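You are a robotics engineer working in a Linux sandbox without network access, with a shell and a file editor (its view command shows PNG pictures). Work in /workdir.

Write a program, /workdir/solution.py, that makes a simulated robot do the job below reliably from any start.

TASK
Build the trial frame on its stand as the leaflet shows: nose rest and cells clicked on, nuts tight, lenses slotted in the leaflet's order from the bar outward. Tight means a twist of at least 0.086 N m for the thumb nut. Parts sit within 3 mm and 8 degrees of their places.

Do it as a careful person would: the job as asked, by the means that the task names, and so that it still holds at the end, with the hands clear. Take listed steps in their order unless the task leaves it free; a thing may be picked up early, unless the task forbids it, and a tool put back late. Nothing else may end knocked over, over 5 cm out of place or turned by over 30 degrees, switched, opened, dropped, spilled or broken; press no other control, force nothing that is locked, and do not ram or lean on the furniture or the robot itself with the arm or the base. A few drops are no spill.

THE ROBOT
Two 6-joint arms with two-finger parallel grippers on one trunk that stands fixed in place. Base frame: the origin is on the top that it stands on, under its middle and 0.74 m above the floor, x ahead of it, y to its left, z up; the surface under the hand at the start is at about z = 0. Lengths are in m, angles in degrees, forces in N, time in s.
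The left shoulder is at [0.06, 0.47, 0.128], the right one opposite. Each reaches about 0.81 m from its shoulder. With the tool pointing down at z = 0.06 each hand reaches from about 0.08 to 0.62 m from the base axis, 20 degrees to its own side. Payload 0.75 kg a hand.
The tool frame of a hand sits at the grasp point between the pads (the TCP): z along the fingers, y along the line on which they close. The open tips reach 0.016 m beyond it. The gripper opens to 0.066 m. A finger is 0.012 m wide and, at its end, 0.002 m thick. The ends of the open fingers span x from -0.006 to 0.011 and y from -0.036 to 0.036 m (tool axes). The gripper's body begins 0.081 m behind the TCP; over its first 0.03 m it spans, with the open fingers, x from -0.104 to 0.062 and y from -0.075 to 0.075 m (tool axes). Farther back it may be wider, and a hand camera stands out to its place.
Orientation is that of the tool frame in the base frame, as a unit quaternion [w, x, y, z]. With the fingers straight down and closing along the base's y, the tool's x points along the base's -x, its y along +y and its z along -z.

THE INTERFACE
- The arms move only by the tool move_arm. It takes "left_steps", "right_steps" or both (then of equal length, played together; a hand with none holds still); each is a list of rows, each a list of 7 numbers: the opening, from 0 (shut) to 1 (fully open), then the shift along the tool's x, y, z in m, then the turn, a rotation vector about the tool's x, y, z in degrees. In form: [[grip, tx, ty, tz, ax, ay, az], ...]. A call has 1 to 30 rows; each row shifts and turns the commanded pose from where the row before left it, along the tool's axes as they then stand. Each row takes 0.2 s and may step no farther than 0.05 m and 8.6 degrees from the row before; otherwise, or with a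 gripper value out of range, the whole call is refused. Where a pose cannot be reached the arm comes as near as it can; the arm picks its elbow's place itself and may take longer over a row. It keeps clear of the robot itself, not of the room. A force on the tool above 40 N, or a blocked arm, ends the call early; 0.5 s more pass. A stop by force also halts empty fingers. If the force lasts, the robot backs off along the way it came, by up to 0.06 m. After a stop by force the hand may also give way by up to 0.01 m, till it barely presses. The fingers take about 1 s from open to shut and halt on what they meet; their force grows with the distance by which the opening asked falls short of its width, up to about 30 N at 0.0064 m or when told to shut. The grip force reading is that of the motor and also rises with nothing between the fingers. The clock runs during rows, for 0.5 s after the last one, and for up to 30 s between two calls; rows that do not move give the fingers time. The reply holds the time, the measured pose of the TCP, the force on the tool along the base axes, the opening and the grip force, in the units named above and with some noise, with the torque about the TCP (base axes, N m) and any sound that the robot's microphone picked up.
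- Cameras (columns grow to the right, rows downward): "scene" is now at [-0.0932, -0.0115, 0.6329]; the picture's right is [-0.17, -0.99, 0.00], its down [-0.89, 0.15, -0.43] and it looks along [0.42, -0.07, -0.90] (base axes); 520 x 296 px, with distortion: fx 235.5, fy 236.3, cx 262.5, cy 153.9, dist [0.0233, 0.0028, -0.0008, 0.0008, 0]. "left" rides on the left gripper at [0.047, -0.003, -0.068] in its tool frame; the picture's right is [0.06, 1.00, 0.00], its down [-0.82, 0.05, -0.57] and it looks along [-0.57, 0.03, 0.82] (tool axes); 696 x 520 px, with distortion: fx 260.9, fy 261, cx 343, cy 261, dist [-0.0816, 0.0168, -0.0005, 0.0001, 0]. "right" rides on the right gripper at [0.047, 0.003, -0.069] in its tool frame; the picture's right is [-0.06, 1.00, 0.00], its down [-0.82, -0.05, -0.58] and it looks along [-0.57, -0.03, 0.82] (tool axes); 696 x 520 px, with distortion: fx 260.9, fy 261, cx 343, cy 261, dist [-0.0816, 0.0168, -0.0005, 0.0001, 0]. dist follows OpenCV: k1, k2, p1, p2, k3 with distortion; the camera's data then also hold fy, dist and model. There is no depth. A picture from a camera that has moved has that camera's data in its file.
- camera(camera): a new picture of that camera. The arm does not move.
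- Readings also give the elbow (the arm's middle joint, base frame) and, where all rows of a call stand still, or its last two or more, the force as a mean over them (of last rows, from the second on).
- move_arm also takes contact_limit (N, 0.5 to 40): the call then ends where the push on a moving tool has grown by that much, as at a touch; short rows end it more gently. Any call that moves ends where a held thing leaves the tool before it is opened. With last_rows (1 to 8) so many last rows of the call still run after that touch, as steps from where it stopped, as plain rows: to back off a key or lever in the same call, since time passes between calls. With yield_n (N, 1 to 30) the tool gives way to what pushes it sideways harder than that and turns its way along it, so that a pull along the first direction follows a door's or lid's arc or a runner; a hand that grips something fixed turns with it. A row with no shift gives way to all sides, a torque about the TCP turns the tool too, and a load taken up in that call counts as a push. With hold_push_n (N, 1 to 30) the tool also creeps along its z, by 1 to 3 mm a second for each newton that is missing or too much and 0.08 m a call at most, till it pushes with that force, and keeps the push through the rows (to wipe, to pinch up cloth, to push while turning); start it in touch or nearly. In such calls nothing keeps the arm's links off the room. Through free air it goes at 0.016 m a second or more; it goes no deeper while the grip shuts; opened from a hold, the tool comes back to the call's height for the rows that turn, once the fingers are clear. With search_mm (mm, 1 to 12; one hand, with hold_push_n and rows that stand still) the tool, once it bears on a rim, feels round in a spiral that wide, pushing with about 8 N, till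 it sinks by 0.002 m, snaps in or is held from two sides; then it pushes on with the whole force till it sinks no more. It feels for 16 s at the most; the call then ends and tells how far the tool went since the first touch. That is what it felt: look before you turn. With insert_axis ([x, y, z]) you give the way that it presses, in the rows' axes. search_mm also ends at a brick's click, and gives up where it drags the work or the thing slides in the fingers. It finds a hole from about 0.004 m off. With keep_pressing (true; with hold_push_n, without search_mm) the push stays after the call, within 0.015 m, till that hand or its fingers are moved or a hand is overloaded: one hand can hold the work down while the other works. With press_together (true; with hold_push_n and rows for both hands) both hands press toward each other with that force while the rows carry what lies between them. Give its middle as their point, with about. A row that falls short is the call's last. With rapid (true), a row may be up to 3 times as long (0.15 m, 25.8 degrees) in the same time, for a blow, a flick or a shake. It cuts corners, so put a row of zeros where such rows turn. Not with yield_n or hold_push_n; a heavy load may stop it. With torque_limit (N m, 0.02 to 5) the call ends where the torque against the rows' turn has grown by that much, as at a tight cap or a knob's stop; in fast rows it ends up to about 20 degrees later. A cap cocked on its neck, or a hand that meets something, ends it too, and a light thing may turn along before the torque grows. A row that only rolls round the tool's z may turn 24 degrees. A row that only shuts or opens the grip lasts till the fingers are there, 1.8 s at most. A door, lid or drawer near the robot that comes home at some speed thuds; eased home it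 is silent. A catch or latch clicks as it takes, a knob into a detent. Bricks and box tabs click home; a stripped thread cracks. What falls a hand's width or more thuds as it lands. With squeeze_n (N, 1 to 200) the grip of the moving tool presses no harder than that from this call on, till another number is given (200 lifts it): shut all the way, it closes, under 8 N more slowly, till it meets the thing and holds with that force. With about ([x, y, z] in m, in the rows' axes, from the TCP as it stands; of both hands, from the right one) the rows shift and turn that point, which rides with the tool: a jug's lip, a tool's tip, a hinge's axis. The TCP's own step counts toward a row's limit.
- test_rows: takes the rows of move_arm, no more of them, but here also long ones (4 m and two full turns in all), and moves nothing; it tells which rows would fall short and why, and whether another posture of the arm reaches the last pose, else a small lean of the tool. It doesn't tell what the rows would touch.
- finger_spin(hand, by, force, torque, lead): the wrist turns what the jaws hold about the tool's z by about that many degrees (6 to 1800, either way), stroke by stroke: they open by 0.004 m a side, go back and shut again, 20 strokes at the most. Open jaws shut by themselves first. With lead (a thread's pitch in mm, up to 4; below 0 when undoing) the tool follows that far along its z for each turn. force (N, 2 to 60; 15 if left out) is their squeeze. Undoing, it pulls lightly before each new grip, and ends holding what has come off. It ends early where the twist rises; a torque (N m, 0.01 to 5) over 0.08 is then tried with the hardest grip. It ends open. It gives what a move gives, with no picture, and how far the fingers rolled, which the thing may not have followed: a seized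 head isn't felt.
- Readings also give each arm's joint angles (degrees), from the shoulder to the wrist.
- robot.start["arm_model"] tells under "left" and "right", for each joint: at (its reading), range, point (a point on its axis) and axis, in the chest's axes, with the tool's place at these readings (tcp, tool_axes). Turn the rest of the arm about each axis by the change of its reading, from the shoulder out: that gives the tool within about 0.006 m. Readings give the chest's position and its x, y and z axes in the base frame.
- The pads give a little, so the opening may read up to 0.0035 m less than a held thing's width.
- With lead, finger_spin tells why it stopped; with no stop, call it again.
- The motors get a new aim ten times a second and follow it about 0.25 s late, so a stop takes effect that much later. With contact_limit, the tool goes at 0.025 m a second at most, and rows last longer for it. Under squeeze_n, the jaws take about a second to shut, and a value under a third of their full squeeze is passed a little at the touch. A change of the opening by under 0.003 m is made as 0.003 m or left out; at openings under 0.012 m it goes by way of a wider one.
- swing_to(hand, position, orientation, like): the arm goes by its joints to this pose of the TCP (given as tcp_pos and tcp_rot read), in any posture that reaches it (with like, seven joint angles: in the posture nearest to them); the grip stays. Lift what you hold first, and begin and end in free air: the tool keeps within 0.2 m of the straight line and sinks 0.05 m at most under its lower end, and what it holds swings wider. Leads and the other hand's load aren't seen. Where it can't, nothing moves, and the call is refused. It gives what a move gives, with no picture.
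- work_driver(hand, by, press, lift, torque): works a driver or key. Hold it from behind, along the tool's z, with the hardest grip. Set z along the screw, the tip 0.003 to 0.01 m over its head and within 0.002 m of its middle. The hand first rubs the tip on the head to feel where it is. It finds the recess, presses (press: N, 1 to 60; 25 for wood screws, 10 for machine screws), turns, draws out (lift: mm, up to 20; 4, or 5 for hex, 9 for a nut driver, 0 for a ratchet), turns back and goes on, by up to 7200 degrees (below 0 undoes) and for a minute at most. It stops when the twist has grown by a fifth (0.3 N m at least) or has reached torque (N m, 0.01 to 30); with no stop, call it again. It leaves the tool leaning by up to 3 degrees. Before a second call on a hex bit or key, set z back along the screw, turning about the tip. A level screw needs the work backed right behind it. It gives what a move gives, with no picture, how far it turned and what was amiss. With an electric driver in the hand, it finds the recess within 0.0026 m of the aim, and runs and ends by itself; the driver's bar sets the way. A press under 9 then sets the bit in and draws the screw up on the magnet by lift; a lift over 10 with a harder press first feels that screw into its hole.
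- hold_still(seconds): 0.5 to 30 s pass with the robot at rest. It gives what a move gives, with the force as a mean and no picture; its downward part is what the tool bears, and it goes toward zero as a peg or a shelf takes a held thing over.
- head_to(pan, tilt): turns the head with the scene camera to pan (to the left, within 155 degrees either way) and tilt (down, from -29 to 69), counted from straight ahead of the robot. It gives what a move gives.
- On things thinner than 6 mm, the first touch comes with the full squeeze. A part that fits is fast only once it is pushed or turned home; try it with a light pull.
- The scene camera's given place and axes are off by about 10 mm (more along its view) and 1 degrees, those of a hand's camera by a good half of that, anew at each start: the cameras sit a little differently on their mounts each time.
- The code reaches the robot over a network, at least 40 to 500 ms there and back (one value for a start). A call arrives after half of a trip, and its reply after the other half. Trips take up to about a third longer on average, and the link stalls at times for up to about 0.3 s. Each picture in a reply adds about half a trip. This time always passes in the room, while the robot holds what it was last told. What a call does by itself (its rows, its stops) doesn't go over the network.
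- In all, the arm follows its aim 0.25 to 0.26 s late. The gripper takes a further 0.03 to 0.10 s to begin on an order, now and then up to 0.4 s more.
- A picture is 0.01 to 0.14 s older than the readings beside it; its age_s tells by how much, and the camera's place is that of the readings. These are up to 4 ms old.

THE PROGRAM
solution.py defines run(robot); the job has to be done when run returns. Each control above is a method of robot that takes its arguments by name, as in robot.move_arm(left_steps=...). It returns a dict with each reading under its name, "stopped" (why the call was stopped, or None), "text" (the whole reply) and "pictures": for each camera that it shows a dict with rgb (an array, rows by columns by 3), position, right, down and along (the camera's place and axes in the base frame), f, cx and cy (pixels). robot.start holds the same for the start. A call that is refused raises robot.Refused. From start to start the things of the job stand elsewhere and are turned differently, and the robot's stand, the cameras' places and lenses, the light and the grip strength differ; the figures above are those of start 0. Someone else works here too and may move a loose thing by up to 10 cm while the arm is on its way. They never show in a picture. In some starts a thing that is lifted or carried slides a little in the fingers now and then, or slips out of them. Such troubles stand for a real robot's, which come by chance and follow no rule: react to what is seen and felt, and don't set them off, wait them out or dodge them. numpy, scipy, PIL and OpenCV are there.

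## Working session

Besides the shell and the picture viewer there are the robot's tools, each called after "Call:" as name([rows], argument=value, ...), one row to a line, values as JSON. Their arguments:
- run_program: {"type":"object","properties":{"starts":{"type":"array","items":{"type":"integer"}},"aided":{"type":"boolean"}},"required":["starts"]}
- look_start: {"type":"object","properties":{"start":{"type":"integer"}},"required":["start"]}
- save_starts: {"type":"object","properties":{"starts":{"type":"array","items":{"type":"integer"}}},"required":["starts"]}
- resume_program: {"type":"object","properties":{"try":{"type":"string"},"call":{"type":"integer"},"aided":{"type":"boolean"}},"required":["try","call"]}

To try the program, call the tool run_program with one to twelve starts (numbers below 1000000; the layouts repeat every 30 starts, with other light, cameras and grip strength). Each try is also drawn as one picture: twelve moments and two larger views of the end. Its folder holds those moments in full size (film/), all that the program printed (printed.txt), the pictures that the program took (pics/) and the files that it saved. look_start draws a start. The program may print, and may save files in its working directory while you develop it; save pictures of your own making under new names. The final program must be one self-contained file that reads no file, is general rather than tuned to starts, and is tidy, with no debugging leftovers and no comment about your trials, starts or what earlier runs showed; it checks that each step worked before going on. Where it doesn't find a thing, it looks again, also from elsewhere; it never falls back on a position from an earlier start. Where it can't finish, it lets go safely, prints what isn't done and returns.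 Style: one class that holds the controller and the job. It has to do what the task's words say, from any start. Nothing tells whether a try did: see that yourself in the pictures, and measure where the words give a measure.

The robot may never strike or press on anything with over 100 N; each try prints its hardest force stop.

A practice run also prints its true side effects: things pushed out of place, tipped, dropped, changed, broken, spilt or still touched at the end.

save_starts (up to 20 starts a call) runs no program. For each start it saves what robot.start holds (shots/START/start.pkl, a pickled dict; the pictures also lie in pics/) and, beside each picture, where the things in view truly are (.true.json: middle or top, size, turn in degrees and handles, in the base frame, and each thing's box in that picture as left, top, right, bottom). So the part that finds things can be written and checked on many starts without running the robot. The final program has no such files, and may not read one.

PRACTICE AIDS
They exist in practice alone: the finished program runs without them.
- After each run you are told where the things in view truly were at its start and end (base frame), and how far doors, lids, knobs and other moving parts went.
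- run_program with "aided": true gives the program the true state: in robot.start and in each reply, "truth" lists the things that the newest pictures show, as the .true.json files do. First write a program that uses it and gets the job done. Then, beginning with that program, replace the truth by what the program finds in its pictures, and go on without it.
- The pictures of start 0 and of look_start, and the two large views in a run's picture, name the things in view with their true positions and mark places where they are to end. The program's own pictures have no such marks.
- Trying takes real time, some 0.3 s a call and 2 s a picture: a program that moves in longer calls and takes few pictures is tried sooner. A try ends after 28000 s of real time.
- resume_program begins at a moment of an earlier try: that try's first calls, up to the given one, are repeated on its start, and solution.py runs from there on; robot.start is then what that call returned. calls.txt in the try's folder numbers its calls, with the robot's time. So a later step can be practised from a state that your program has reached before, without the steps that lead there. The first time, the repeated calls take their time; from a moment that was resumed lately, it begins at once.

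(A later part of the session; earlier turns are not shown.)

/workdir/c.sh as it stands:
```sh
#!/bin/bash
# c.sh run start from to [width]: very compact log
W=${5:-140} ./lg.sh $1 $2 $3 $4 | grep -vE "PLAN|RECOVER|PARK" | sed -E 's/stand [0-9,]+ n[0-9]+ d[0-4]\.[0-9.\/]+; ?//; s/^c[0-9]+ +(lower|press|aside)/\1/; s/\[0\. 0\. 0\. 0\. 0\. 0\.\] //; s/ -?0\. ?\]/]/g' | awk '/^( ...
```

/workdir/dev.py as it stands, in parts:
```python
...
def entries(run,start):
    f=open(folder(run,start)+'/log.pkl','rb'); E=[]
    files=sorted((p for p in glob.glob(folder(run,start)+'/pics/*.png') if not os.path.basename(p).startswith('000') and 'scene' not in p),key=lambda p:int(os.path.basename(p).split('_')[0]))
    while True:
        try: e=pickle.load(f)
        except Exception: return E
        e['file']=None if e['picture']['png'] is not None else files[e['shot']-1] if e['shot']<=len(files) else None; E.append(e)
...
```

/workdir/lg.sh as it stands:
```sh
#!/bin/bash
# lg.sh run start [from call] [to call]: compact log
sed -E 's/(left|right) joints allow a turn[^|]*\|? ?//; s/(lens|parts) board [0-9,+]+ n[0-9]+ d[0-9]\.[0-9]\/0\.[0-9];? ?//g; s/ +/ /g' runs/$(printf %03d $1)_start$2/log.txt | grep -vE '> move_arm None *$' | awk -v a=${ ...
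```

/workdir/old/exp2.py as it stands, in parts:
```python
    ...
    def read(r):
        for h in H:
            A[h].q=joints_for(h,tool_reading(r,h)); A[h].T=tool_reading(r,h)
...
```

```bash
cd /workdir && ./c.sh 20 18 405 500 130 | cut -c1-330 | head -32; K=bar,arm python tr.py 20 18 75 95
```

```text
c406 #82 L left side arm 72 n270 d0.6/0.2
aside [0.7]; lower 0.31 -0.62 [0.5 0. 3.1] [0.7 1.3]; c414 opening 8.10
c416 #83 L left side arm 66,66 n241 d0.5/2.3
c416 INSERT left left side arm 22.80
c419 #84 L left side arm 63,65 n237 d0.4/1.8; bar 57,61 n307 d0.8/2.2
c421 #85 L left side arm 65,65 n238 d0.2/0.3; bar 59,60 n344 d0.4/3.1
aside [0.7 0.7]; lower 9.50 8.82 [ 1.6 -0.7 3. ] [ 0. -0.5]; lower 6.50 5.09 [-0.4 -0.2 2. ] [0.6 0.1]; lower 3.50 3.43 [ 0.7 -2.2 8.4] [ 0.2 -0.1]; lower 0.50 3.21 [-0.8 -0.5 9.2] [0.2 0.2]; c431 #86 L left side arm 63,64 n232 d0.3/0.2; bar 51,52 n326 d0.1/0.1
c431 SETBACK the left side arm does not go in
c432 INSERT left left side arm 22.80
c434 #87 L left side arm 63,65 n235 d0.1/0.4; bar 60,65 n388 d0.1/5.6
c436 #88 L left side arm 65,67 n237 d0.3/0.3; bar 53,62 n354 d2.5/2.6
aside [0.6 0.4]; lower 9.50 10.18 [ 0.6 -0.6 3.2] [-0.4 0.1]; lower 6.50 8.99 [-0.6 1.2 7.1] [-0.2 -0.1]; lower 3.50 8.28 [-1.4 2.3 11.1] [-0.2 0.]; c445 #89 L left side arm 64,67 n233 d1.2/0.8; bar 56,53 n324 d0.8/3.4
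c445 SETBACK the left side arm does not go in
c446 INSERT left left side arm 22.80
c448 #90 L left side arm 67,67 n233 d0.4/0.3; bar 60,63 n304 d1.3/0.1
c450 #91 L left side arm 66,66 n233 d0.0/0.1; bar 56,63 n286 d0.4/0.5
aside [0.7 0.7]; lower 9.49 12.35 [ 1.6 -0.1 7.1] [-0.8 1.]; lower 6.49 11.84 [ 2.2 -1.6 13.5] [-0.5 0.9]; c458 #92 L left side arm 62,64 n227 d0.6/1.8; bar 51,49 n259 d0.8/0.9
c458 SETBACK the left side arm does not go in
c459 INSERT left left side arm 22.80
c461 #93 L left side arm 65,66 n227 d0.1/0.2; bar 58,62 n301 d0.2/0.3
c463 #94 L left side arm 62,62 n227 d0.1/0.0; bar 54,56 n298 d1.0/0.8
aside [0.4 0.4]; lower 9.50 9.34 [-0.3 0.8 1.7] [ 0.3 -0.2]; lower 6.50 6.63 [ 0. -0.5 2.4] [ 0.7 -0.6]; lower 3.50 4.62 [-1.1 0.5 5.1] [-0.2 -0.5]; lower 0.50 3.39 [-0.7 1.5 11.4] [-0.4 -0.]; lower -2.50 3.09 [-2.6 5. 11.7] [-0.6 -0.1]; c474 #95 L left side arm 61,64 n230 d0.5/1.1; bar 59,56 n224 d0.4/0.8
c478 #96 L bar 50,59 n323 d0.9/2.7; left side arm 69,72 n238 d4.2/2.4
c478 sits True [-0.4 -0.2 2.8] 2.49 [1.3]
c478 PUSH_HOME left side arm
c480 #97 L bar 65,64 n385 d0.5/1.3; left side arm 70,70 n128 d0.6/1.5
c482 #98 L bar 64,66 n364 d0.4/0.1; left side arm 69,69 n137 d0.4/0.4
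aside [0.8]; aside [0.1]; lower -0.00 2.34 [-0.2 0.4 10. ] [-0.3 0.4]; lower -3.00 2.25 [ 0.8 0.1 17. ] [-0.4 0.7]; c498 #99 L bar 64,63 n408 d0.2/0.2; left side arm 70 n126 d0.6/0.3
c498 sits True [-0.1 -0.4 0.2] 0.22 [0.3]
c498 PICK left right side arm grasp[ 0. 55. 5.5]z[ 0. -0. -1.]y[-1. 0.] 32.80
c500 #100 L right side arm 78 n210 d1.2/0.5
#80 c402 [check_fit] bar(-1,-32,76 y0 t12)
#85 c421 [insert] armL(-70,32,93 y0 t4)
#86 c431 [insert] bar(0,-31,76 y0 t7) armL(-70,32,69 y0 t3)
#88 c436 [insert] armL(-71,33,92 y0 t4)
#89 c445 [insert] bar(0,-31,76 y0 t5) armL(-70,33,68 y0 t2)
#90 c448 [insert] bar(0,-31,76 y0 t9)
#91 c450 [insert] armL(-70,34,92 y0 t2)
#92 c458 [insert] bar(0,-31,76 y0 t6) armL(-69,34,75 y0 t4)
#94 c463 [insert] armL(-69,32,91 y0 t2)
#95 c474 [insert] bar(0,-30,76 y0 t2) armL(-70,33,67 y0 t1)
```

```bash
cd /workdir && ./c.sh 20 23 325 432 130 | cut -c1-330 | head -40; K=bar,arm python tr.py 20 23 55 140
```

```text
c326 #68 L right side arm 67,69 n363 d0.6/0.7
aside [0.1]; lower 1.20 0.34 [ 1.2 -0.8 1.8] [-0.6 0.6]; c334 opening 7.90
c336 #69 L right side arm 59,58 n293 d0.6/1.6
c336 INSERT left right side arm 22.80
c338 #70 L right side arm 55,60 n245 d3.1/2.8; bar 46,43 n113 d0.6/1.3
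c340 #71 L right side arm 59,65 n244 d0.9/0.7; !bar 22,17 n78
aside [1.3 1.2]; aside [2.4 2.3]; aside [1.9 2.1]; aside [0.5 0.6]; lower 9.50 8.95 [ 1.9 -3. 2.3] [ 0.4 -0.1]; lower 6.50 6.69 [ 1.2 -3.1 2.8] [-0.1 0.3]; lower 3.50 6.59 [ 4. -8.5 1.1] [-0. 0.3]; lower 0.50 4.38 [ 4. -8. 0.8] [-0.1 0.]; lower -2.50 -1.01 [-0.6 1.4 2.5] [ 0.1 -0.]; lower -4.49 -3.01 [ 2.2 -4.1 9.6] [ 0.1 -0.2];
c373 sits True [-0.1 -1.4 -3.4] 3.90 [-1.5]
c373 PUSH_HOME right side arm
c375 #73 L bar 56,56 n252 d0.9/0.2; right side arm 64,79 n194 d7.4/2.6
c377 #74 L bar 53,61 n221 d1.0/0.9; right side arm 85 n190 d0.6/0.7
aside [0.7]; lower -0.00 10.86 [ 2.3 -4.7 3.8] [-0.4 0.5]; c386 #75 L bar 57,58 n267 d0.7/0.4; right side arm 63,80 n200 d9.7/3.4
c386 sits True [ 1.7 -3.5 -7.8] 3.32 [-8.4]
c386 SETBACK the right side arm does not go home
c386 EXAMINE right side arm
c388 #76 L 
c390 #77 L 
c392 #78 L 
c392 EXAMINE left nut
c394 #79 L stand 77,78 n204 d1.1/0.2
c396 #80 L !lens board 36,32+3 n105; stand 73,73 n227 d0.1/0.2
c398 #81 L 
c398 best left nut 1 0.72 [234.2 258.4 14.4] up [-0. -0. 1.]
c398 best left nut 24 0.73 [234. 258.4 14.5] up [ 0. -0. 1.]
c398 PICK left left nut grasp[0. 0. 8.5]z[ 0. -0. -1.]y[1. 0.] [ 0. 0. 0. 0. 0. 30.] 39.60
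c401 #82 L left nut 57,67 n53 d1.0/7.6
c403 #83 L left nut 66,67 n78 d1.3/5.3
aside [0.3]; lower 0.68 0.33 [ 1.1 -1.2 2.4] [-1.1 1.2]; c411 opening 14.50
c413 #84 L !stand 46 n100; left nut 60,62 n59 d0.6/3.6
c413 INSERT left left nut [ 0. 0. 0. 0. 0. 30.] 29.60
c415 #85 L left nut 53,53 n59 d0.3/0.9; bar 48,52 n113 d0.7/0.8
c417 #86 L left nut 57,57 n59 d0.2/0.4; bar 39,42 n84 d0.6/0.1
aside [0.7]; lower 6.50 8.23 [ 2.6 -8.5 1.1] [-0.3 0.6]; lower 3.50 4.80 [ 1.6 -9.6 1.8] [ 0. -0.4]; lower 0.50 4.49 [-0.7 -0.6 8.6] [-0.1 0.2]; c429 #87 L bar 47,47 n93 d0.1/0.2; left nut 50,49 n73 d0.6/0.7
c429 sits True [-0.1 -0.1 4.8] 0.56 [4.8]
c429 TIGHTEN left nut
c431 #88 L bar 43,46 n62 d0.3/0.2; left nut 46,57 n71 d3.4/10.1

"solution.py", line 2282, in work


#60 c282 [check_fit] bar(1,-31,76 y0 t3)
#66 c322 [check_fit] bar(1,-31,76 y0 t6) armL(-70,31,68 y1 t1)
#71 c340 [insert] armR(68,33,95 y1 t3)
#72 c373 [check_fit] bar(1,-30,76 y0 t0) armL(-70,33,67 y1 t0) armR(69,33,67 y1 t0)
#117 c645 [check_fit] armR(70,33,67 y-1 t0)
#138 c807 [check_fit] armR(71,35,67 y0 t0)
```

```bash
cd /workdir && T=0 BOX=100,0,600,400 Z=1.05 python v.py 20 23 72 73 75 75r
```

```text
(no output)
```

View /workdir/my/a.png

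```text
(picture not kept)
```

```bash
cd /workdir && sed -n 95,260p src/c_vision.py
```

```text
    """Mark as not clear the picture's border and what convex solids (in the camera's frame) cover."""
    mask = np.ones(view.grey.shape, np.uint8)
    mask[1:-1, 1:-1] = 0
    for corners in solids:
        points = np.vstack([t * corners[:, None] + (1 - t) * corners for t in (0.25, 0.5)]).reshape(-1, 3)
        points = points[points[:, 2] > 5]
        if len(points) > 2:
            cv2.fillConvexPoly(mask, cv2.convexHull(project(view, points).round().astype(np.int32)), 1)
    view.clear = np.float32(1 - cv2.dilate(mask, np.ones((5, 5))))


def outline(view, shape, place, others=(), step=3.0):
    """The edge points of a shape that a view should show; all places are in the camera's frame."""
    eye = inv(place)[:3, 3]
    sight = eye - shape.point
    front1, front2 = np.sum(shape.n1 * sight, 1) > 0, np.sum(shape.n2 * sight, 1) > 0
    rim = front1 ^ front2
    k = np.flatnonzero(rim | (front1 & front2 & ~shape.smooth))
    seen = carry(place, shape.point[k])
    pixel = project(view, seen)
    along = (project(view, seen + 0.1 * shape.tangent[k] @ place[:3, :3].T) - pixel) * 10
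    keep = ((shape.rank[k] < np.linalg.norm(along, axis=1) * shape.length[k] / step)
            & (sample(view.clear, pixel) > 0.5) & (seen[:, 2] > 15))
    for other, where in [(shape, place), *others]:
        back = inv(where)
        keep[keep] = ~hidden_by(other, back[:3, 3], carry(back, seen[keep]))
    k, seen, pixel = k[keep], seen[keep], pixel[keep]
    normal = unit(along[keep])[:, ::-1] * (1, -1)
    inward = project(view, seen + 0.1 * shape.inward[k] @ place[:3, :3].T) - pixel
    normal *= np.where(np.sum(normal * inward, 1) > 0, -1, 1)[:, None]
    # How the points move across their edges when the shape moves along and about its own axes.
    slope = np.stack([np.sum((project(view, seen + 0.05 * axis) - pixel) * normal, 1) * 20
                      for axis in place[:3, :3].T], 1)
    return SimpleNamespace(pixel=pixel, normal=normal, rim=rim[k], material=shape.material[k], point=shape.point[k],
                           jacobian=np.c_[slope, np.cross(shape.point[k], slope) * RAD])


def find_edges(view, line, reach, count=5):
    """Look across each point of an outline for the strongest steps; gives their offsets and weights."""
    step = 0.5 if reach < 12 else 1.0
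    s = np.arange(-reach - step, reach + 1.5 * step, step)
    n = np.float32(line.normal[:, None])
    at = line.pixel[:, None] + s[None, :, None] * n
    gx, gy = sample(view.slope_x, at), sample(view.slope_y, at)
    across = np.sum((gx * n[..., :1] + gy * n[..., 1:]) ** 2, 2)
    askew = np.sum(gx ** 2 + gy ** 2, 2) - across
    size = np.sqrt(across)
    left, mid, right, at = size[:, :-2], size[:, 1:-1], size[:, 2:], at[:, 1:-1]
    contrast = np.sqrt(np.maximum(across - 2 * askew, 0))[:, 1:-1] / (sample(view.grey, at) + 50)
    weight = contrast ** 2 / (contrast ** 2 + 0.045 ** 2) * ((mid >= left) & (mid > right))
    weight *= sample(view.clear, at) > 0.5
    for m in np.unique(line.material):
        rows = line.material == m
        inner = sample(paint(view, MATERIALS[m]), at[rows] - 1.6 * n[rows])
        outer = sample(paint(view, MATERIALS[m]), at[rows] + 1.6 * n[rows])
        weight[rows] *= 0.08 + 0.92 * np.where(line.rim[rows, None], inner, np.sqrt(inner * outer))
    offset = s[1:-1] + step * np.clip((left - right) / (2 * (left + right - 2 * mid) - 1e-6), -0.5, 0.5)
    best = np.argsort(-weight, 1)[:, :count]
    return np.take_along_axis(offset, best, 1), np.take_along_axis(weight, best, 1)


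def borne_out(offset, weight, shift, blur):
    """For each edge point, how well an edge in the picture bears it out (0 to 1)."""
    return (weight * np.exp(-0.5 * ((offset - shift[..., None]) / blur) ** 2)).max(-1)


def settle(offset, weight, jacobian, x, mean, stiffness, blurs):
    """Move x till the edge points lie on the edges found; gives x and the edges' information."""
    for blur in blurs:
        miss = offset - (jacobian @ x)[:, None]
        share = weight * np.exp(-0.5 * (miss / blur) ** 2)
        share /= (share.sum(1, keepdims=True) + 0.15) * max(1.2, blur) ** 2
        information = jacobian.T @ (jacobian * share.sum(1)[:, None])
        force = jacobian.T @ np.sum(share * miss, 1) - stiffness @ (x - mean)
        x = x + np.linalg.solve(information + stiffness, force)
    return x, information


def align(sights, shape, prior, cov, leeway=12):
    """Fit a shape to the edges in one or more views, near a pose in the room with a covariance.

    Each sight is a view with the other shapes that may hide it there. The leeway bounds the search,
    in pixels. Gives the pose, the edges' information and pull there, and the share of them that was seen.
    """
    stiffness, place, reach = np.linalg.inv(cov), prior, None
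    for turn in range(7):
        lines = [outline(view, shape, inv(view.pose) @ place, others) for view, others in sights]
        jacobian = np.vstack([line.jacobian for line in lines])
        if len(jacobian) < 12:
            return SimpleNamespace(place=prior, support=0.0, count=0, reach=0)
        if reach is None:
            doubt = np.linalg.inv(stiffness + jacobian.T @ jacobian * 2 / (len(jacobian) * leeway ** 2))
            widest = reach = np.clip(3 * np.sqrt(np.sum(jacobian @ doubt * jacobian, 1).mean()), 4, 45)
        found = [find_edges(view, line, reach) for (view, _), line in zip(sights, lines) if len(line.pixel)]
        offset, weight = (np.vstack(column) for column in zip(*found))
        mean, blurs = twist(inv(place) @ prior), np.geomspace(max(1.3, reach / 6), max(0.9, reach / 16), 6)
        starts = np.zeros((1, 6))
        if turn == 0 and reach > 5:
            starts = np.random.default_rng(0).normal(size=(int(40 * reach), 6)) @ np.linalg.cholesky(doubt).T
            starts[0] = 0
            few = slice(None, None, 1 + len(jacobian) // 120)
            scores = borne_out(offset[few], weight[few], starts @ jacobian[few].T, blurs[0]).sum(1)
            starts = starts[np.argsort(-scores)[:6]]
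        fits = [settle(offset, weight, jacobian, x, mean, stiffness, blurs) for x in starts]
        scores = [borne_out(offset, weight, jacobian @ x, blurs[-1]).sum()
                  - 0.5 * (x - mean) @ stiffness @ (x - mean) for x, _ in fits]
        x, information = fits[int(np.argmax(scores))]
        place = stepped(place, x)
        if reach <= 4 and np.abs(jacobian @ x).mean() < 0.5:
            break
        reach = max(4, reach / 3)
    seen = borne_out(offset, weight, jacobian @ x, 1.0)
    rim = np.concatenate([line.rim for line in lines])
    return SimpleNamespace(place=place, information=information, pull=stiffness @ (x - mean), lines=lines,
                           count=len(seen), seen=seen, reach=widest, prior=prior,
                           support=np.average(seen, weights=np.where(rim, 1, 0.4)))


def level_grid(xs, ys, z):
    return np.stack(np.broadcast_arrays(xs[None, :], ys[:, None], z), -1)


def peaks(score, count, apart):
    """Rows and columns of the highest spots of a map that lie some way apart."""
    top = score >= cv2.dilate(score, np.ones((2 * apart + 1,) * 2, np.uint8))
    rows, columns = np.nonzero(top & (score > 0))
    best = np.argsort(-score[rows, columns])[:count]
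    return list(zip(rows[best], columns[best]))


def plate_spots(view, material, half, count):
    """Poses at which a flat rectangle of a material may lie on the bench."""
    cell = 4.0
    xs, ys = np.arange(-20, 620, cell), np.arange(-520, 520, cell)
    pixels = pixels_of(view, level_grid(xs, ys, 8))
    clear = sample(view.clear, pixels)
    evidence = sample(paint(view, material), pixels) * clear
    near = np.arange(-42, 43) * cell
    yaws = np.arange(0, 90 if half[0] == half[1] else 180, 5)
    scores = []
    for yaw in yaws:
        out = (np.abs(level_grid(near, near, 0) @ rot((0, 0, yaw)))[..., :2] - half).max(-1)
        inside, around = np.float32(out < 0), np.float32((out > 2) & (out < 18))
        scores.append(cv2.filter2D(evidence - 0.35 * clear, -1, inside, borderType=cv2.BORDER_CONSTANT)
                      - 1.5 * cv2.filter2D(evidence, -1, around, borderType=cv2.BORDER_CONSTANT))
    score = np.max(scores, 0) * np.float32(cell ** 2 / (4 * half[0] * half[1])) - np.float32(0.12)
    return [pose((xs[c], ys[r], 0), (0, 0, yaws[np.argmax([s[r, c] for s in scores])]))
            for r, c in peaks(score, count, 25)]


def upright_support(fit):
    """The share of a plate's posts and holders that a fit bears out."""
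    upright = np.concatenate([line.point[:, 2] > 12 for line in fit.lines])
    return fit.seen[upright].sum() / (upright.sum() + 20)


def edge_maps(view, known):
    """How strong the edges of a view are in eight directions, apart from those along known outlines."""
    mask = np.zeros(view.grey.shape, np.uint8)
    for line in known:
        mask[tuple(line.pixel.round().astype(int).T[::-1])] = 1
    fresh = view.clear * (1 - 0.8 * cv2.dilate(mask, np.ones((3, 3))))
    xx, xy, yy = (np.sum(a * b, 2) / (view.grey + 50) ** 2 for a, b in (
        (view.slope_x, view.slope_x), (view.slope_x, view.slope_y), (view.slope_y, view.slope_y)))
    maps = []
    for k in range(8):
```

```bash
cd /workdir && ./c.sh 20 42 300 345 130 | cut -c1-250 | head -18; T=0 BOX=100,0,600,400 Z=1.05 python v.py 20 42 $(grep -E "c(31[0-9]|32[0-9]) +#" runs/020_start42/log.txt | sed -E 's/.*#([0-9]+).*/\1/' | head -3)
```

```text
aside [2.9]; aside [0.4]; lower -1.00 1.90 [ 1.2 4.3 14.8] [-0.5 -0.3]; lower -4.00 2.00 [-2.8 4.2 14.5] [-0.5 -0.3]; c311 opening 8.30
c313 #67 L !parts board 55,71 n243; right side arm 36,36 n273 d1.5/4.9
c313 HAND_OVER right side arm grasp[ 0. 35. 5.5]z[ 0. 0.5 -0.9]y[1. 0.] [179.3 -24.7 210.9 10.9 56.6 -75.5]
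c315 #68 L right side arm 34,33 n315 d0.4/0.8
c318 #69 R !right side arm 19,25 n173
c320 SETBACK the right side arm does not show
c320 REVIEW_LOAD left
c322 #70 L right side arm 40,41 n275 d0.0/0.2
c322 HAND_OVER right side arm grasp[ 0. 35. 5.5]z[ 0. 0.5 -0.9]y[-1. 0.] [179.2 -25.4 210.3 11. 56.1 -74.7]
c325 #71 L right side arm 37,34 n271 d0.4/0.2
c327 #72 R !right side arm 10,20 n120
c329 SETBACK the right side arm does not show
c329 REVIEW_LOAD left
c331 #73 L right side arm 36,37 n270 d1.2/0.9
c331 HAND_OVER right side arm grasp[ 0. 35. 5.5]z[ 0. 0.7 -0.7]y[-1. 0.] [191.2 -33.6 218.8 -1.1 64.9 -67. ]
c334 #74 L right side arm 33,31 n282 d2.3/4.1
c336 #75 R !right side arm 16,16 n99
c338 SETBACK the right side arm does not show
```

View /workdir/my/a.png

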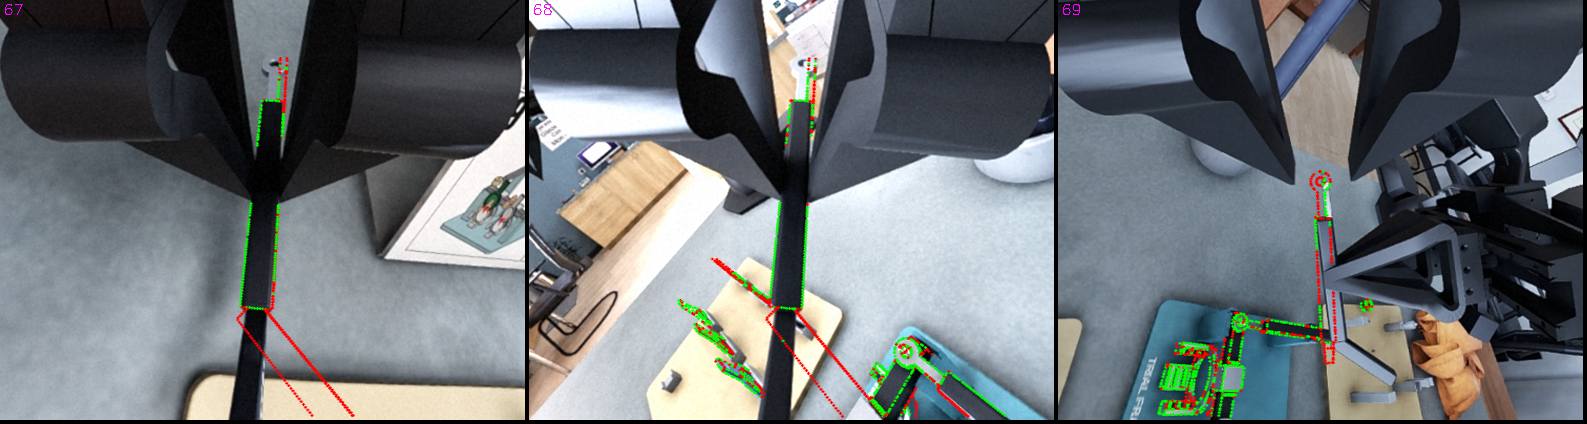

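```bash
cd /workdir && ./c.sh 20 42 270 300 150 | cut -c1-200 | tail -12; python - <<'E'
exec(open('dev.py').read())
for e in entries(20,42):
    if 61<=e['shot']<=67: print(e['shot'],[([round(x*1000) for x in t['centre']],t['yaw'],t['tilt']) for t in e['truth'] or [] if t['name']=='side arm'])
E
echo; ./c.sh 20 29 135 175 130 | cut -c1-330 | head -16
```

```text
c288 #65 L right side arm 61,65 n213 d1.6/6.4
c290 #66 L right side arm 62,63 n370 d1.4/3.5
aside [1.4]; "solution.py", line 2395, in run
state is None: B.build()

"solution.py", line 2296, in build


"solution.py", line 2280, in work
Setback(f'the {thing.name} could not be fitted')
bar could not be fitted

61 [([246, 57, 67], -10.0, 0)]
62 [([479, 326, 11], -91.0, 111), ([246, 57, 67], -10.0, 0)]
63 [([479, 326, 11], -91.0, 111)]
64 [([479, 326, 11], -91.0, 111)]
65 [([479, 326, 11], -91.0, 111)]
66 [([479, 326, 11], -91.0, 111)]
67 [([478, 345, 47], -91.0, 159)]

c135 opening 45.20
c137 #30 L left cell 64,64 n704 d0.6/0.1
c137 INSERT left left cell 60.40
c140 #31 L left cell 56,54 n880 d1.8/3.9; bar 61,64 n220 d0.8/1.9
c142 #32 L left cell 52,52 n888 d0.1/0.2; bar 50,60 n504 d1.1/7.7
aside [0.3 0.2]; lower 9.38 9.57 [-1.7 6.4 3.8] [-1.2 -1.]; lower 6.38 9.20 [0.8 4.2 7.1] [-1.3 -0.6]; lower 3.38 8.10 [1.9 4. 9.2] [-1.4 0.6]; lower 0.38 7.42 [1.4 3.3 9.2] [-1.3 1.9]; c152 #33 L !left cell 23,24 n777; bar 59,62 n364 d0.2/0.8
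c152 SETBACK the left cell does not go in
c153 INSERT left left cell 60.40
c155 #34 L !left cell 24,30 n891; bar 30,37 n247 d1.0/1.2
c155 SETBACK the left cell does not show
c156 REVIEW_LOAD left
c158 #35 L left cell 41,64 n700 d2.4/7.6
c158 INSERT left left cell 60.40
c160 #36 L left cell 60,60 n540 d0.2/0.5; bar 47,63 n224 d1.3/5.9
c162 #37 L left cell 51,50 n538 d0.1/0.1; bar 64,67 n438 d0.6/1.1
aside [0.8 0.8]; aside [0.6 0.7]; lower 9.50 10.38 [ 1. -1. 2.5] [-0.1 0.8]; lower 6.50 6.91 [ 1.1 -2.1 1.3] [ 0.2 -0.4]; "solution.py", line 2395, in run
```

```bash
cd /workdir && ./c.sh 20 23 815 960 150 | cut -c1-360 | grep -vE "^c[0-9]+ (opening|sits)" | head -44; K=bar,blue,white,arm python tr.py 20 23 138 170
```

```text
aside [0.8]; lower 0.03 -0.07 [ 0.9 -0.4 3.2] [0.5 0.4]; c819 opening 1.70
c821 #141 R blue lens 62,60 n97 d0.4/1.2
c821 INSERT right blue lens [0. 0. 8. 0. 0.] 8.70
c823 #142 R !blue lens 29,31 n97; right cell 51,49 n347 d1.4/0.6; bar 48,51 n148 d1.7/0.8
c825 #143 R blue lens 53,55 n97 d0.3/1.0; right cell 46,48 n422 d1.3/0.1
aside [0.5 0.4]; lower 6.00 7.39 [0.1 1.4 3.3] [-0.3 -0.]; lower 3.00 5.55 [0.3 1.1 5.1] [-0. -1.9]; lower -0.00 5.02 [2.5 7.6 5.3] [-0. -2.4]; lower -3.00 4.93 [3.4 8.4 6.1] [-0.3 -2.1]; lower -6.00 4.12 [2.5 8.7 6.8] [-0.4 -3.3]; c836 #144 R blue lens 62,63 n99 d0.5/0.8; right cell 18,47 n391 d5.2/10.1
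c836 SETBACK the blue lens does not go in
c837 INSERT right blue lens [0. 0. 8. 0. 0.] 8.70
c839 #145 R blue lens 43,42 n100 d0.5/1.1; right cell 41,46 n363 d1.4/1.8; bar 54,53 n136 d1.6/1.2
c841 #146 R blue lens 59,60 n100 d0.1/2.0; right cell 32,50 n417 d2.4/8.4
aside [1. 1.2]; aside [0.3]; lower 5.91 5.53 [0.9 4.3 3.4] [ 0.5 0.]; lower 2.91 4.75 [-0.7 3.2 2.9] [0.4 0.2]; lower -0.09 0.49 [0.6 1.6 2.7] [-0. 0.5 0.1]; lower -0.89 -0.15 [-3.4 -7. -1.1] [-1. -1.1 -0.1]; c860 #147 R right cell 48,49 n404 d1.6/0.1; blue lens 65,64 n107 d1.1/0.9
c860 PICK right green lens grasp[ 0. 0. 38.]z[ 0. 0. -1.]y[0. 1.] 26.70
c863 #148 R green lens 57,63 n61 d1.4/2.5
c865 #149 R green lens 64,67 n132 d1.3/1.5
aside [0.9]; lower -0.03 -1.09 [ 0. -1.5 1.3] [0.5 0.5]; c873 opening 1.70
c875 #150 R green lens 62,64 n102 d0.6/1.0
c875 INSERT right green lens [ 0. 0. 10. 0. 0.] 16.70
c877 #151 R green lens 55,63 n103 d0.3/1.3; left cell 40,42 n337 d1.7/1.8; bar 50,45 n180 d0.7/1.7
c879 #152 R !green lens 53,63 n99; left cell 40,43 n398 d0.7/0.1
aside [1.3 1.3]; aside [0.7 0.9]; lower 4.00 3.81 [0.7 2.4 1.5] [0.5 1.2]; lower 1.00 0.70 [-2.4 -4.6 -0.8] [0.3 0.7]; lower 0.20 0.78 [-1.9 -4.1 0.1] [-0.2 -1.]; lower -0.60 -1.13 [3.7 6.1 0.3] [ 0.7 0.6]; c898 #153 R left cell 37,38 n360 d0.5/0.1; green lens 61,59 n111 d0.9/2.1
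c898 PICK right white lens grasp[ 0. 0. 38.]z[ 0. 0. -1.]y[0. 1.] 26.70
c900 #154 R white lens 63,47 n107 d1.3/0.8
c902 #155 R white lens 60,55 n135 d1.0/0.7
aside [0.2]; lower -0.02 -1.22 [1.2 0.7 2.9] [-0.1 1.4]; c910 opening 1.70
c912 #156 R white lens 49,54 n105 d0.3/0.5
c912 INSERT right white lens [ 0. 0. 10. 0. 0.] 16.70
c914 #157 R white lens 50,61 n104 d14.8/2.7; right cell 46,47 n279 d0.6/1.6; bar 58,57 n240 d0.8/1.7
c916 #158 R white lens 53,52 n137 d0.6/1.2; right cell 47,50 n389 d0.8/0.9
aside [0.8 0.8]; aside [3.4 3.5]; aside [2.5 2.7]; aside [2. 1.9]; c939 SETBACK the right hand does not come into line
c940 HAND_OVER white lens grasp[ 0. -3.]z[0. 1.]y[1. 0.] [ 229.7 7.8 172.4 -1.8 69.6 -165.1]
c942 #159 R white lens 66,64 n136 d3.8/1.6
c945 #160 L !white lens 13,23 n186
c947 SETBACK the white lens does not show
c947 REVIEW_LOAD right
c950 #161 R white lens 63,63 n136 d1.5/0.8
c950 HAND_OVER white lens grasp[ 0. -3.]z[0. 1. 0.3]y[1. 0.] [ 229.3 8.7 173.5 -5.5 80.3 -159.8]
c952 #162 R white lens 67,71 n132 d1.9/0.7
c954 #163 L !stand 41,42+2 n231; !white lens 18,17 n184
c956 SETBACK the white lens does not show
c956 REVIEW_LOAD right
c959 #164 R white lens 64,68 n130 d0.7/0.8
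c959 HAND_OVER white lens grasp[ 0. -3.]z[0. 0.3 1. ]y[-1. 0.] [ 229.2 10.8 178.9 20.4 -113.7 126.7]

"solution.py", line 2282, in work
#138 c807 [check_fit] armR(71,35,67 y0 t0)
#143 c825 [insert] blue(31,-53,84 y1 t1)
#144 c836 [insert] bar(0,-32,76 y0 t12) armL(-70,32,82 y0 t12) armR(70,32,82 y0 t12) blue(32,-47,63 y1 t4)
#145 c839 [insert] bar(0,-30,76 y0 t0) armL(-70,34,67 y0 t0) armR(71,34,67 y0 t0)
#146 c841 [insert] blue(30,-55,77 y1 t8)
#147 c860 [check_fit] blue(29,-49,51 y0 t12)
#158 c916 [insert] bar(0,-30,76 y0 t3) armL(-70,34,71 y0 t3) armR(71,34,71 y0 t3) white(40,-60,72 y0 t3)
```

```bash
cd /workdir && ./c.sh 20 28 950 1135 150 | cut -c1-360 | grep -vE "^c[0-9]+ (opening)" | head -50; K=bar,blue,yellow,black,red python tr.py 20 28 160 230 | cut -c1-200
```

```text
c951 #141 R yellow lens 49,45 n65 d1.2/1.3
c951 INSERT right yellow lens [ 0. 0. 10. 0. 0.] 16.70
c954 #142 R !yellow lens 26,24 n67; left cell 49,50 n233 d1.2/0.2; bar 46,53 n94 d1.2/0.1
c956 #143 R yellow lens 58,56 n62 d0.4/1.0; left cell 51,52 n296 d1.4/0.1
aside [1.8 1.8]; aside [0.1 0.1]; lower 4.00 5.52 [-1.4 -4.3 1.3] [-0.5 -0.4]; lower 1.00 5.54 [ 4.4 10.4 4. ] [-0.7 -0.3]; lower -2.00 5.25 [ 5.6 10.9 5.8] [-0.7 -0.3]; lower -5.00 5.29 [5.6 9.7 8.2] [-0.8 -0.9]; c972 #144 R !stand 45,46+2 n398; yellow lens 43,50 n62 d0.5/1.7; left cell 40,52 n299 d4.0/3.2
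c972 SETBACK the yellow lens does not go in
c973 INSERT right yellow lens [ 0. 0. 10. 0. 0.] 8.70
c975 #145 R !yellow lens 22,22 n63; left cell 55,55 n207 d3.4/3.2; !bar 40,52 n91
c977 #146 R !stand 46,47+2 n393; yellow lens 58,60 n64 d0.3/0.5; left cell 58,57 n258 d2.7/0.4
c977 SETBACK the stand does not show
c978 SURVEY
c981 #147 L 
c981 INSERT right yellow lens [ 0. 0. 10. 0. 0.] 8.70
c984 #148 R yellow lens 32,35 n66 d0.3/0.7; left cell 51,50 n240 d1.9/0.2; bar 40,44 n91 d2.0/0.0
c986 #149 R yellow lens 55,50 n65 d0.5/0.2; !left cell 12,24 n281
aside [0.8 0.7]; aside [0.6 0.6]; lower 4.00 6.00 [ 2.6 10.2 3.8] [-0.6 -1.1]; lower 1.00 3.27 [ 6. 13. 2.7] [-1.2 -2.]; lower -2.00 2.48 [ 5.9 16.6 4.8] [-0.6 -1.9]; lower -4.48 2.70 [ 5.3 15.7 6.5] [-0.6 -1.8]; c1005 #150 R left cell 26,41 n321 d6.0/4.3; !yellow lens 3,31 n99
c1005 sits False [ 0. 0.] 0.00 [0.]
c1005 EXAMINE yellow lens
c1008 #151 L 
c1010 #152 L stand 65,65 n656 d0.3/0.1
c1012 #153 L 
c1012 PICK left yellow lens grasp[ 0. 0. 38.]z[ 0. 0. -1.]y[ 0. -1.] 10.70
c1014 #154 L yellow lens 78 n82 d1.2/0.3
c1016 #155 L yellow lens 70,70 n139 d0.3/0.3
aside [0.6]; lower 0.01 -2.24 [ 2.8 -3.9 2.4] [ 0.8 -1.7]; c1024 opening 1.70
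c1026 #156 L yellow lens 59,55 n97 d0.5/0.3
c1026 HAND_OVER yellow lens grasp[ 0. -3.]z[0. 1.]y[1. 0.] [230. -7.7 172.3 -44.9 -0.3 -0.2]
c1029 #157 L yellow lens 45,44 n97 d0.1/0.2
c1031 #158 R !stand 46,48+2 n339; yellow lens 40,40 n167 d1.3/1.2
c1033 #159 R yellow lens 44,46 n207 d1.3/0.3
c1035 #160 R yellow lens 40,40 n238 d1.4/0.2
aside [0.4]; c1041 opening 36.50
c1044 #161 R yellow lens 59,59 n291 d1.8/0.4
c1044 HAND_OVER yellow lens grasp[ 0. 0. 38.]z[ 0. 0. -1.]y[ 0. -1.] [230. -7.7 172.4 -45.4 -0.1 -0.1]
c1047 #162 R yellow lens 61,61 n290 d0.1/0.3
c1049 #163 L yellow lens 50,50 n89 d0.9/0.2
c1051 #164 L yellow lens 53,54 n51 d0.9/0.2
c1053 #165 L yellow lens 53,54 n65 d0.3/0.1
aside [1.6]; aside [2.]; aside [0.8]; c1071 opening 1.90
c1074 #166 L yellow lens 40,40 n98 d0.2/0.3
c1074 INSERT left yellow lens [0. 0. 8. 0. 0.] 16.70
c1077 #167 L yellow lens 68,67 n98 d0.4/0.5; left cell 50,52 n339 d1.0/0.6; bar 47,53 n203 d0.8/1.5
c1079 #168 L yellow lens 67,74 n98 d0.2/0.6; left cell 50,53 n411 d0.6/0.7
aside [0.5 0.5]; lower 6.00 7.57 [ 0. -1.8 2.3] [0. 0.3]; lower 3.00 5.91 [ 2.1 -3.4 1.4] [-0.7 1.2]; lower -0.00 1.06 [ 5.8 -7.6 0.5] [-0. 0.2]; lower -1.06 0.55 [ 2.7 -4. 2.7] [0.3 0.1]; lower -1.86 -0.15 [-4.8 6.3 0.2] [0.2 0.1]; c1093 #169 L left cell 26,48 n409 d3.4/1.3; yellow lens 70 n71 d2.9/1.4
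c1093 sits True [-0. -0.5] 0.80 [0.]
c1093 PICK right blue lens grasp[ 0. 0. 38.]z[ 0. 0. -1.]y[0. 1.] 26.70
c1096 #170 R blue lens 61,59 n108 d2.2/2.4
c1098 #171 R blue lens 58,60 n65 d1.2/0.7
aside [1.]; lower 0.15 0.95 [-3.2 -4.1] [-0.9 -0.6]; lower -0.80 -1.45 [4.3 4.2 0.6] [-0.1 0.6]; c1107 opening 1.90
c1109 #172 R blue lens 55,55 n95 d0.3/1.3
#168 c1079 [insert] yellow(-32,-50,85 y-2 t2)
#169 c1093 [check_fit] bar(1,-27,79 y-2 t3) black(33,-41,53 y-3 t15) yellow(-36,-45,57 y-2 t3)
#182 c1162 [check_fit] red(-35,-38,56 y-2 t5)
```

```bash
cd /workdir && T=1 P=1 BOX=100,0,600,400 Z=1.05 python v.py 20 28 143 146 146r; K=bar python tr.py 20 28 60 170 | cut -c1-100; cat runs/020_start*/log.txt | grep -oE '!?stand [0-9]+(,[0-9]+)?(\+[0-9]+)? n[0-9]+' | awk '{split($2,a,"[,+]"); n=substr($3,2)+0; if(n>150){b=int(a[1]/5)*5; k=($1=="stand")?"ok":"no"; H[k" "b]++}} END{for(k in H)print k,H[k]}' | sort | tr '\n' ';'
```

```text
143 bar [1 1 0] y0 t0; side arm [71  1  0] y0 t0; side arm [-70   0   0] y0 t0; red lens [-33 -11 -36] y0 t6; black lens [ 34 -11 -36] y0 t5; yellow lens [-32 -19  -4] y0 t2; nose rest [0 1 0] y1 t0; cell [32  1  0] y0 t0; nut [-69   0   4] y-2 t0; cell [-32   1   0] y0 t0; nut [70  1  4] y-47 t0
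146 bar [0 0 0] y0 t0; side arm [70  2  0] y0 t0; side arm [-70  -1   0] y0 t0; red lens [-33 -13 -36] y0 t8; black lens [ 34 -12 -36] y0 t8; yellow lens [-31 -22 -11] y3 t2; nose rest [0 0 0] y1 t0; cell [32  1  0] y0 t0; nut [-70   0   4] y-2 t0; cell [-32   0   0] y0 t0; nut [70  0  4] y-47 t0
146r bar [0 0 0] y0 t0; side arm [70  2  0] y0 t0; side arm [-70  -1   0] y0 t0; red lens [-33 -13 -36] y0 t8; black lens [ 34 -12 -36] y0 t8; yellow lens [-31 -22 -11] y3 t2; nose rest [0 0 0] y1 t0; cell [32  1  0] y0 t0; nut [-70   0   4] y-2 t0; cell [-32   0   0] y0 t0; nut [70  0  4] y-47 t0
#82 c520 [tighten] bar(-1,-30,76 y0 t0)
#88 c571 [tighten] bar(1,-30,76 y0 t0)
#90 c588 [tighten] STAND(328,15,-169.0) bar(-1,-29,76 y0 t0)
#94 c638 [examine] STAND(331,14,-171.0)
#115 c777 [tighten] STAND(329,14,-170.0) bar(1,-31,76 y0 t0)
#117 c793 [tighten] bar(-1,-29,76 y0 t0)
#119 c808 [tighten] STAND(331,12,-169.0)
#123 c839 [tighten] STAND(333,9,-168.0)
#125 c861 [tighten] STAND(336,6,-167.0)
#132 c907 [check_fit] STAND(335,2,-167.0)
#138 c937 [check_fit] STAND(334,-1,-166.0) bar(1,-29,76 y0 t0)
#144 c972 [insert] bar(1,-31,76 y0 t5)
#145 c975 [insert] bar(1,-30,76 y0 t0)
#149 c986 [insert] bar(0,-39,76 y1 t97)
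#150 c1005 [check_fit] bar(1,-27,79 y-1 t3)
#156 c1026 [pick] bar(1,-29,79 y-1 t3)
#169 c1093 [check_fit] bar(1,-27,79 y-2 t3)
no 35 2;no 40 5;no 45 9;ok 15 3;ok 30 8;ok 35 3;ok 45 7;ok 5 1;ok 50 34;ok 55 73;ok 60 210;ok 65 547;ok 70 512;ok 75 215;ok 80 24;ok 85 1;
```

View /workdir/my/a.png

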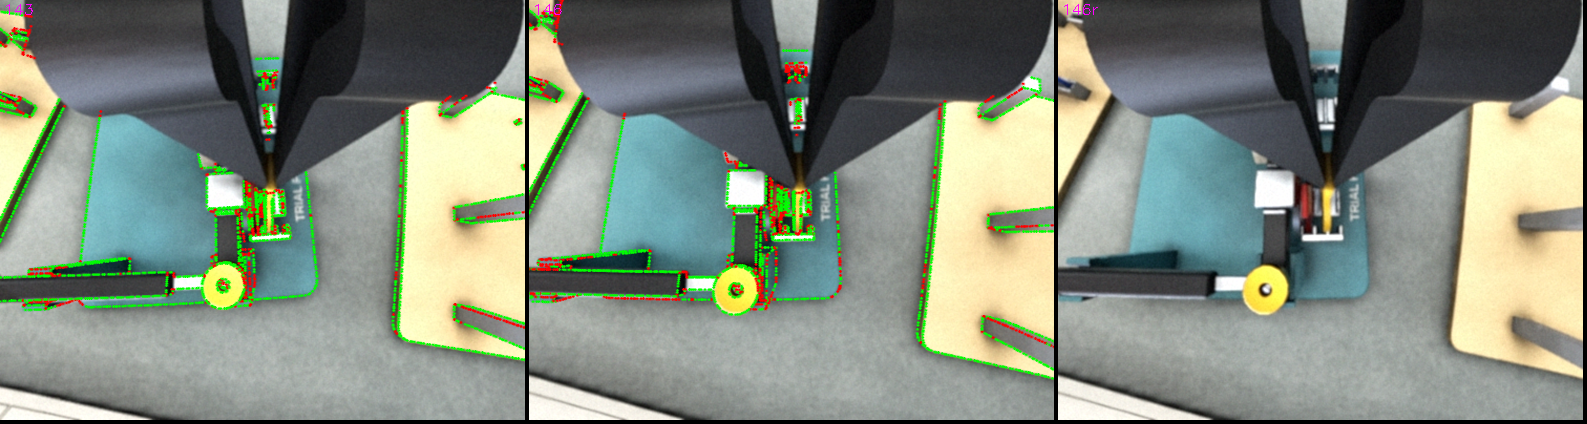

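```bash
cd /workdir && T=1 BOX=100,0,600,400 Z=0.8 python v.py 20 28 145r 147r 148r 149r | cut -c1-330; sed -n '972,986p' runs/020_start28/calls.txt | tr '\n' ';'
```

```text
145r bar [1 0 0] y0 t0; side arm [71  1  0] y0 t0; side arm [-70   0   0] y0 t0; red lens [-33 -13 -36] y0 t8; black lens [ 35 -12 -36] y0 t8; yellow lens [-29 -15  43] y3 t5; nose rest [0 1 0] y1 t0; cell [33  0  0] y0 t0; nut [-69   0   4] y-2 t0; cell [-31   0   0] y0 t0; nut [71  1  4] y-47 t0
147r bar [0 0 0] y0 t0; side arm [70  2  0] y0 t0; side arm [-70  -1   0] y0 t0; red lens [-33 -13 -36] y0 t8; black lens [ 34 -12 -36] y0 t8; nose rest [0 0 0] y1 t0; cell [32  1  0] y0 t0; nut [-70   0   4] y-2 t0; cell [-32   0   0] y0 t0; nut [70  0  4] y-47 t0
148r bar [0 0 0] y0 t0; side arm [70  2  0] y0 t0; side arm [-70  -1   0] y0 t0; red lens [-33 -13 -36] y0 t8; black lens [ 34 -12 -36] y0 t8; yellow lens [-29 -15  45] y2 t2; nose rest [0 0 0] y1 t0; cell [32  1  0] y0 t0; nut [-70   0   4] y-2 t0; cell [-32   0   0] y0 t0; nut [70  0  4] y-47 t0
149r bar [ 0 -9  0] y1 t97; side arm [ 67 -72  75] y0 t97; side arm [-71 -73  73] y1 t97; red lens [-35  17 -21] y-10 t100; black lens [ 33  16 -21] y9 t100; yellow lens [-28 -21  -5] y2 t2; nose rest [ 0 -1 22] y0 t97; cell [32 32 20] y1 t97; nut [-70 -20  -7] y1 t97; cell [-32  31  20] y1 t97; nut [ 69 -18  -6] y8 t97
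972 1528.2 s camera;973 1531.6 s move_arm;974 1533.2 s move_arm;975 1533.4 s camera;976 1536.2 s move_arm;977 1536.5 s camera;978 1539.8 s move_arm;979 1544.6 s move_arm;980 1547.4 s move_arm;981 1547.6 s camera;982 1550.7 s move_arm;983 1555.4 s move_arm;984 1555.7 s camera;985 1558.7 s move_arm;986 1559.0 s camera;
```

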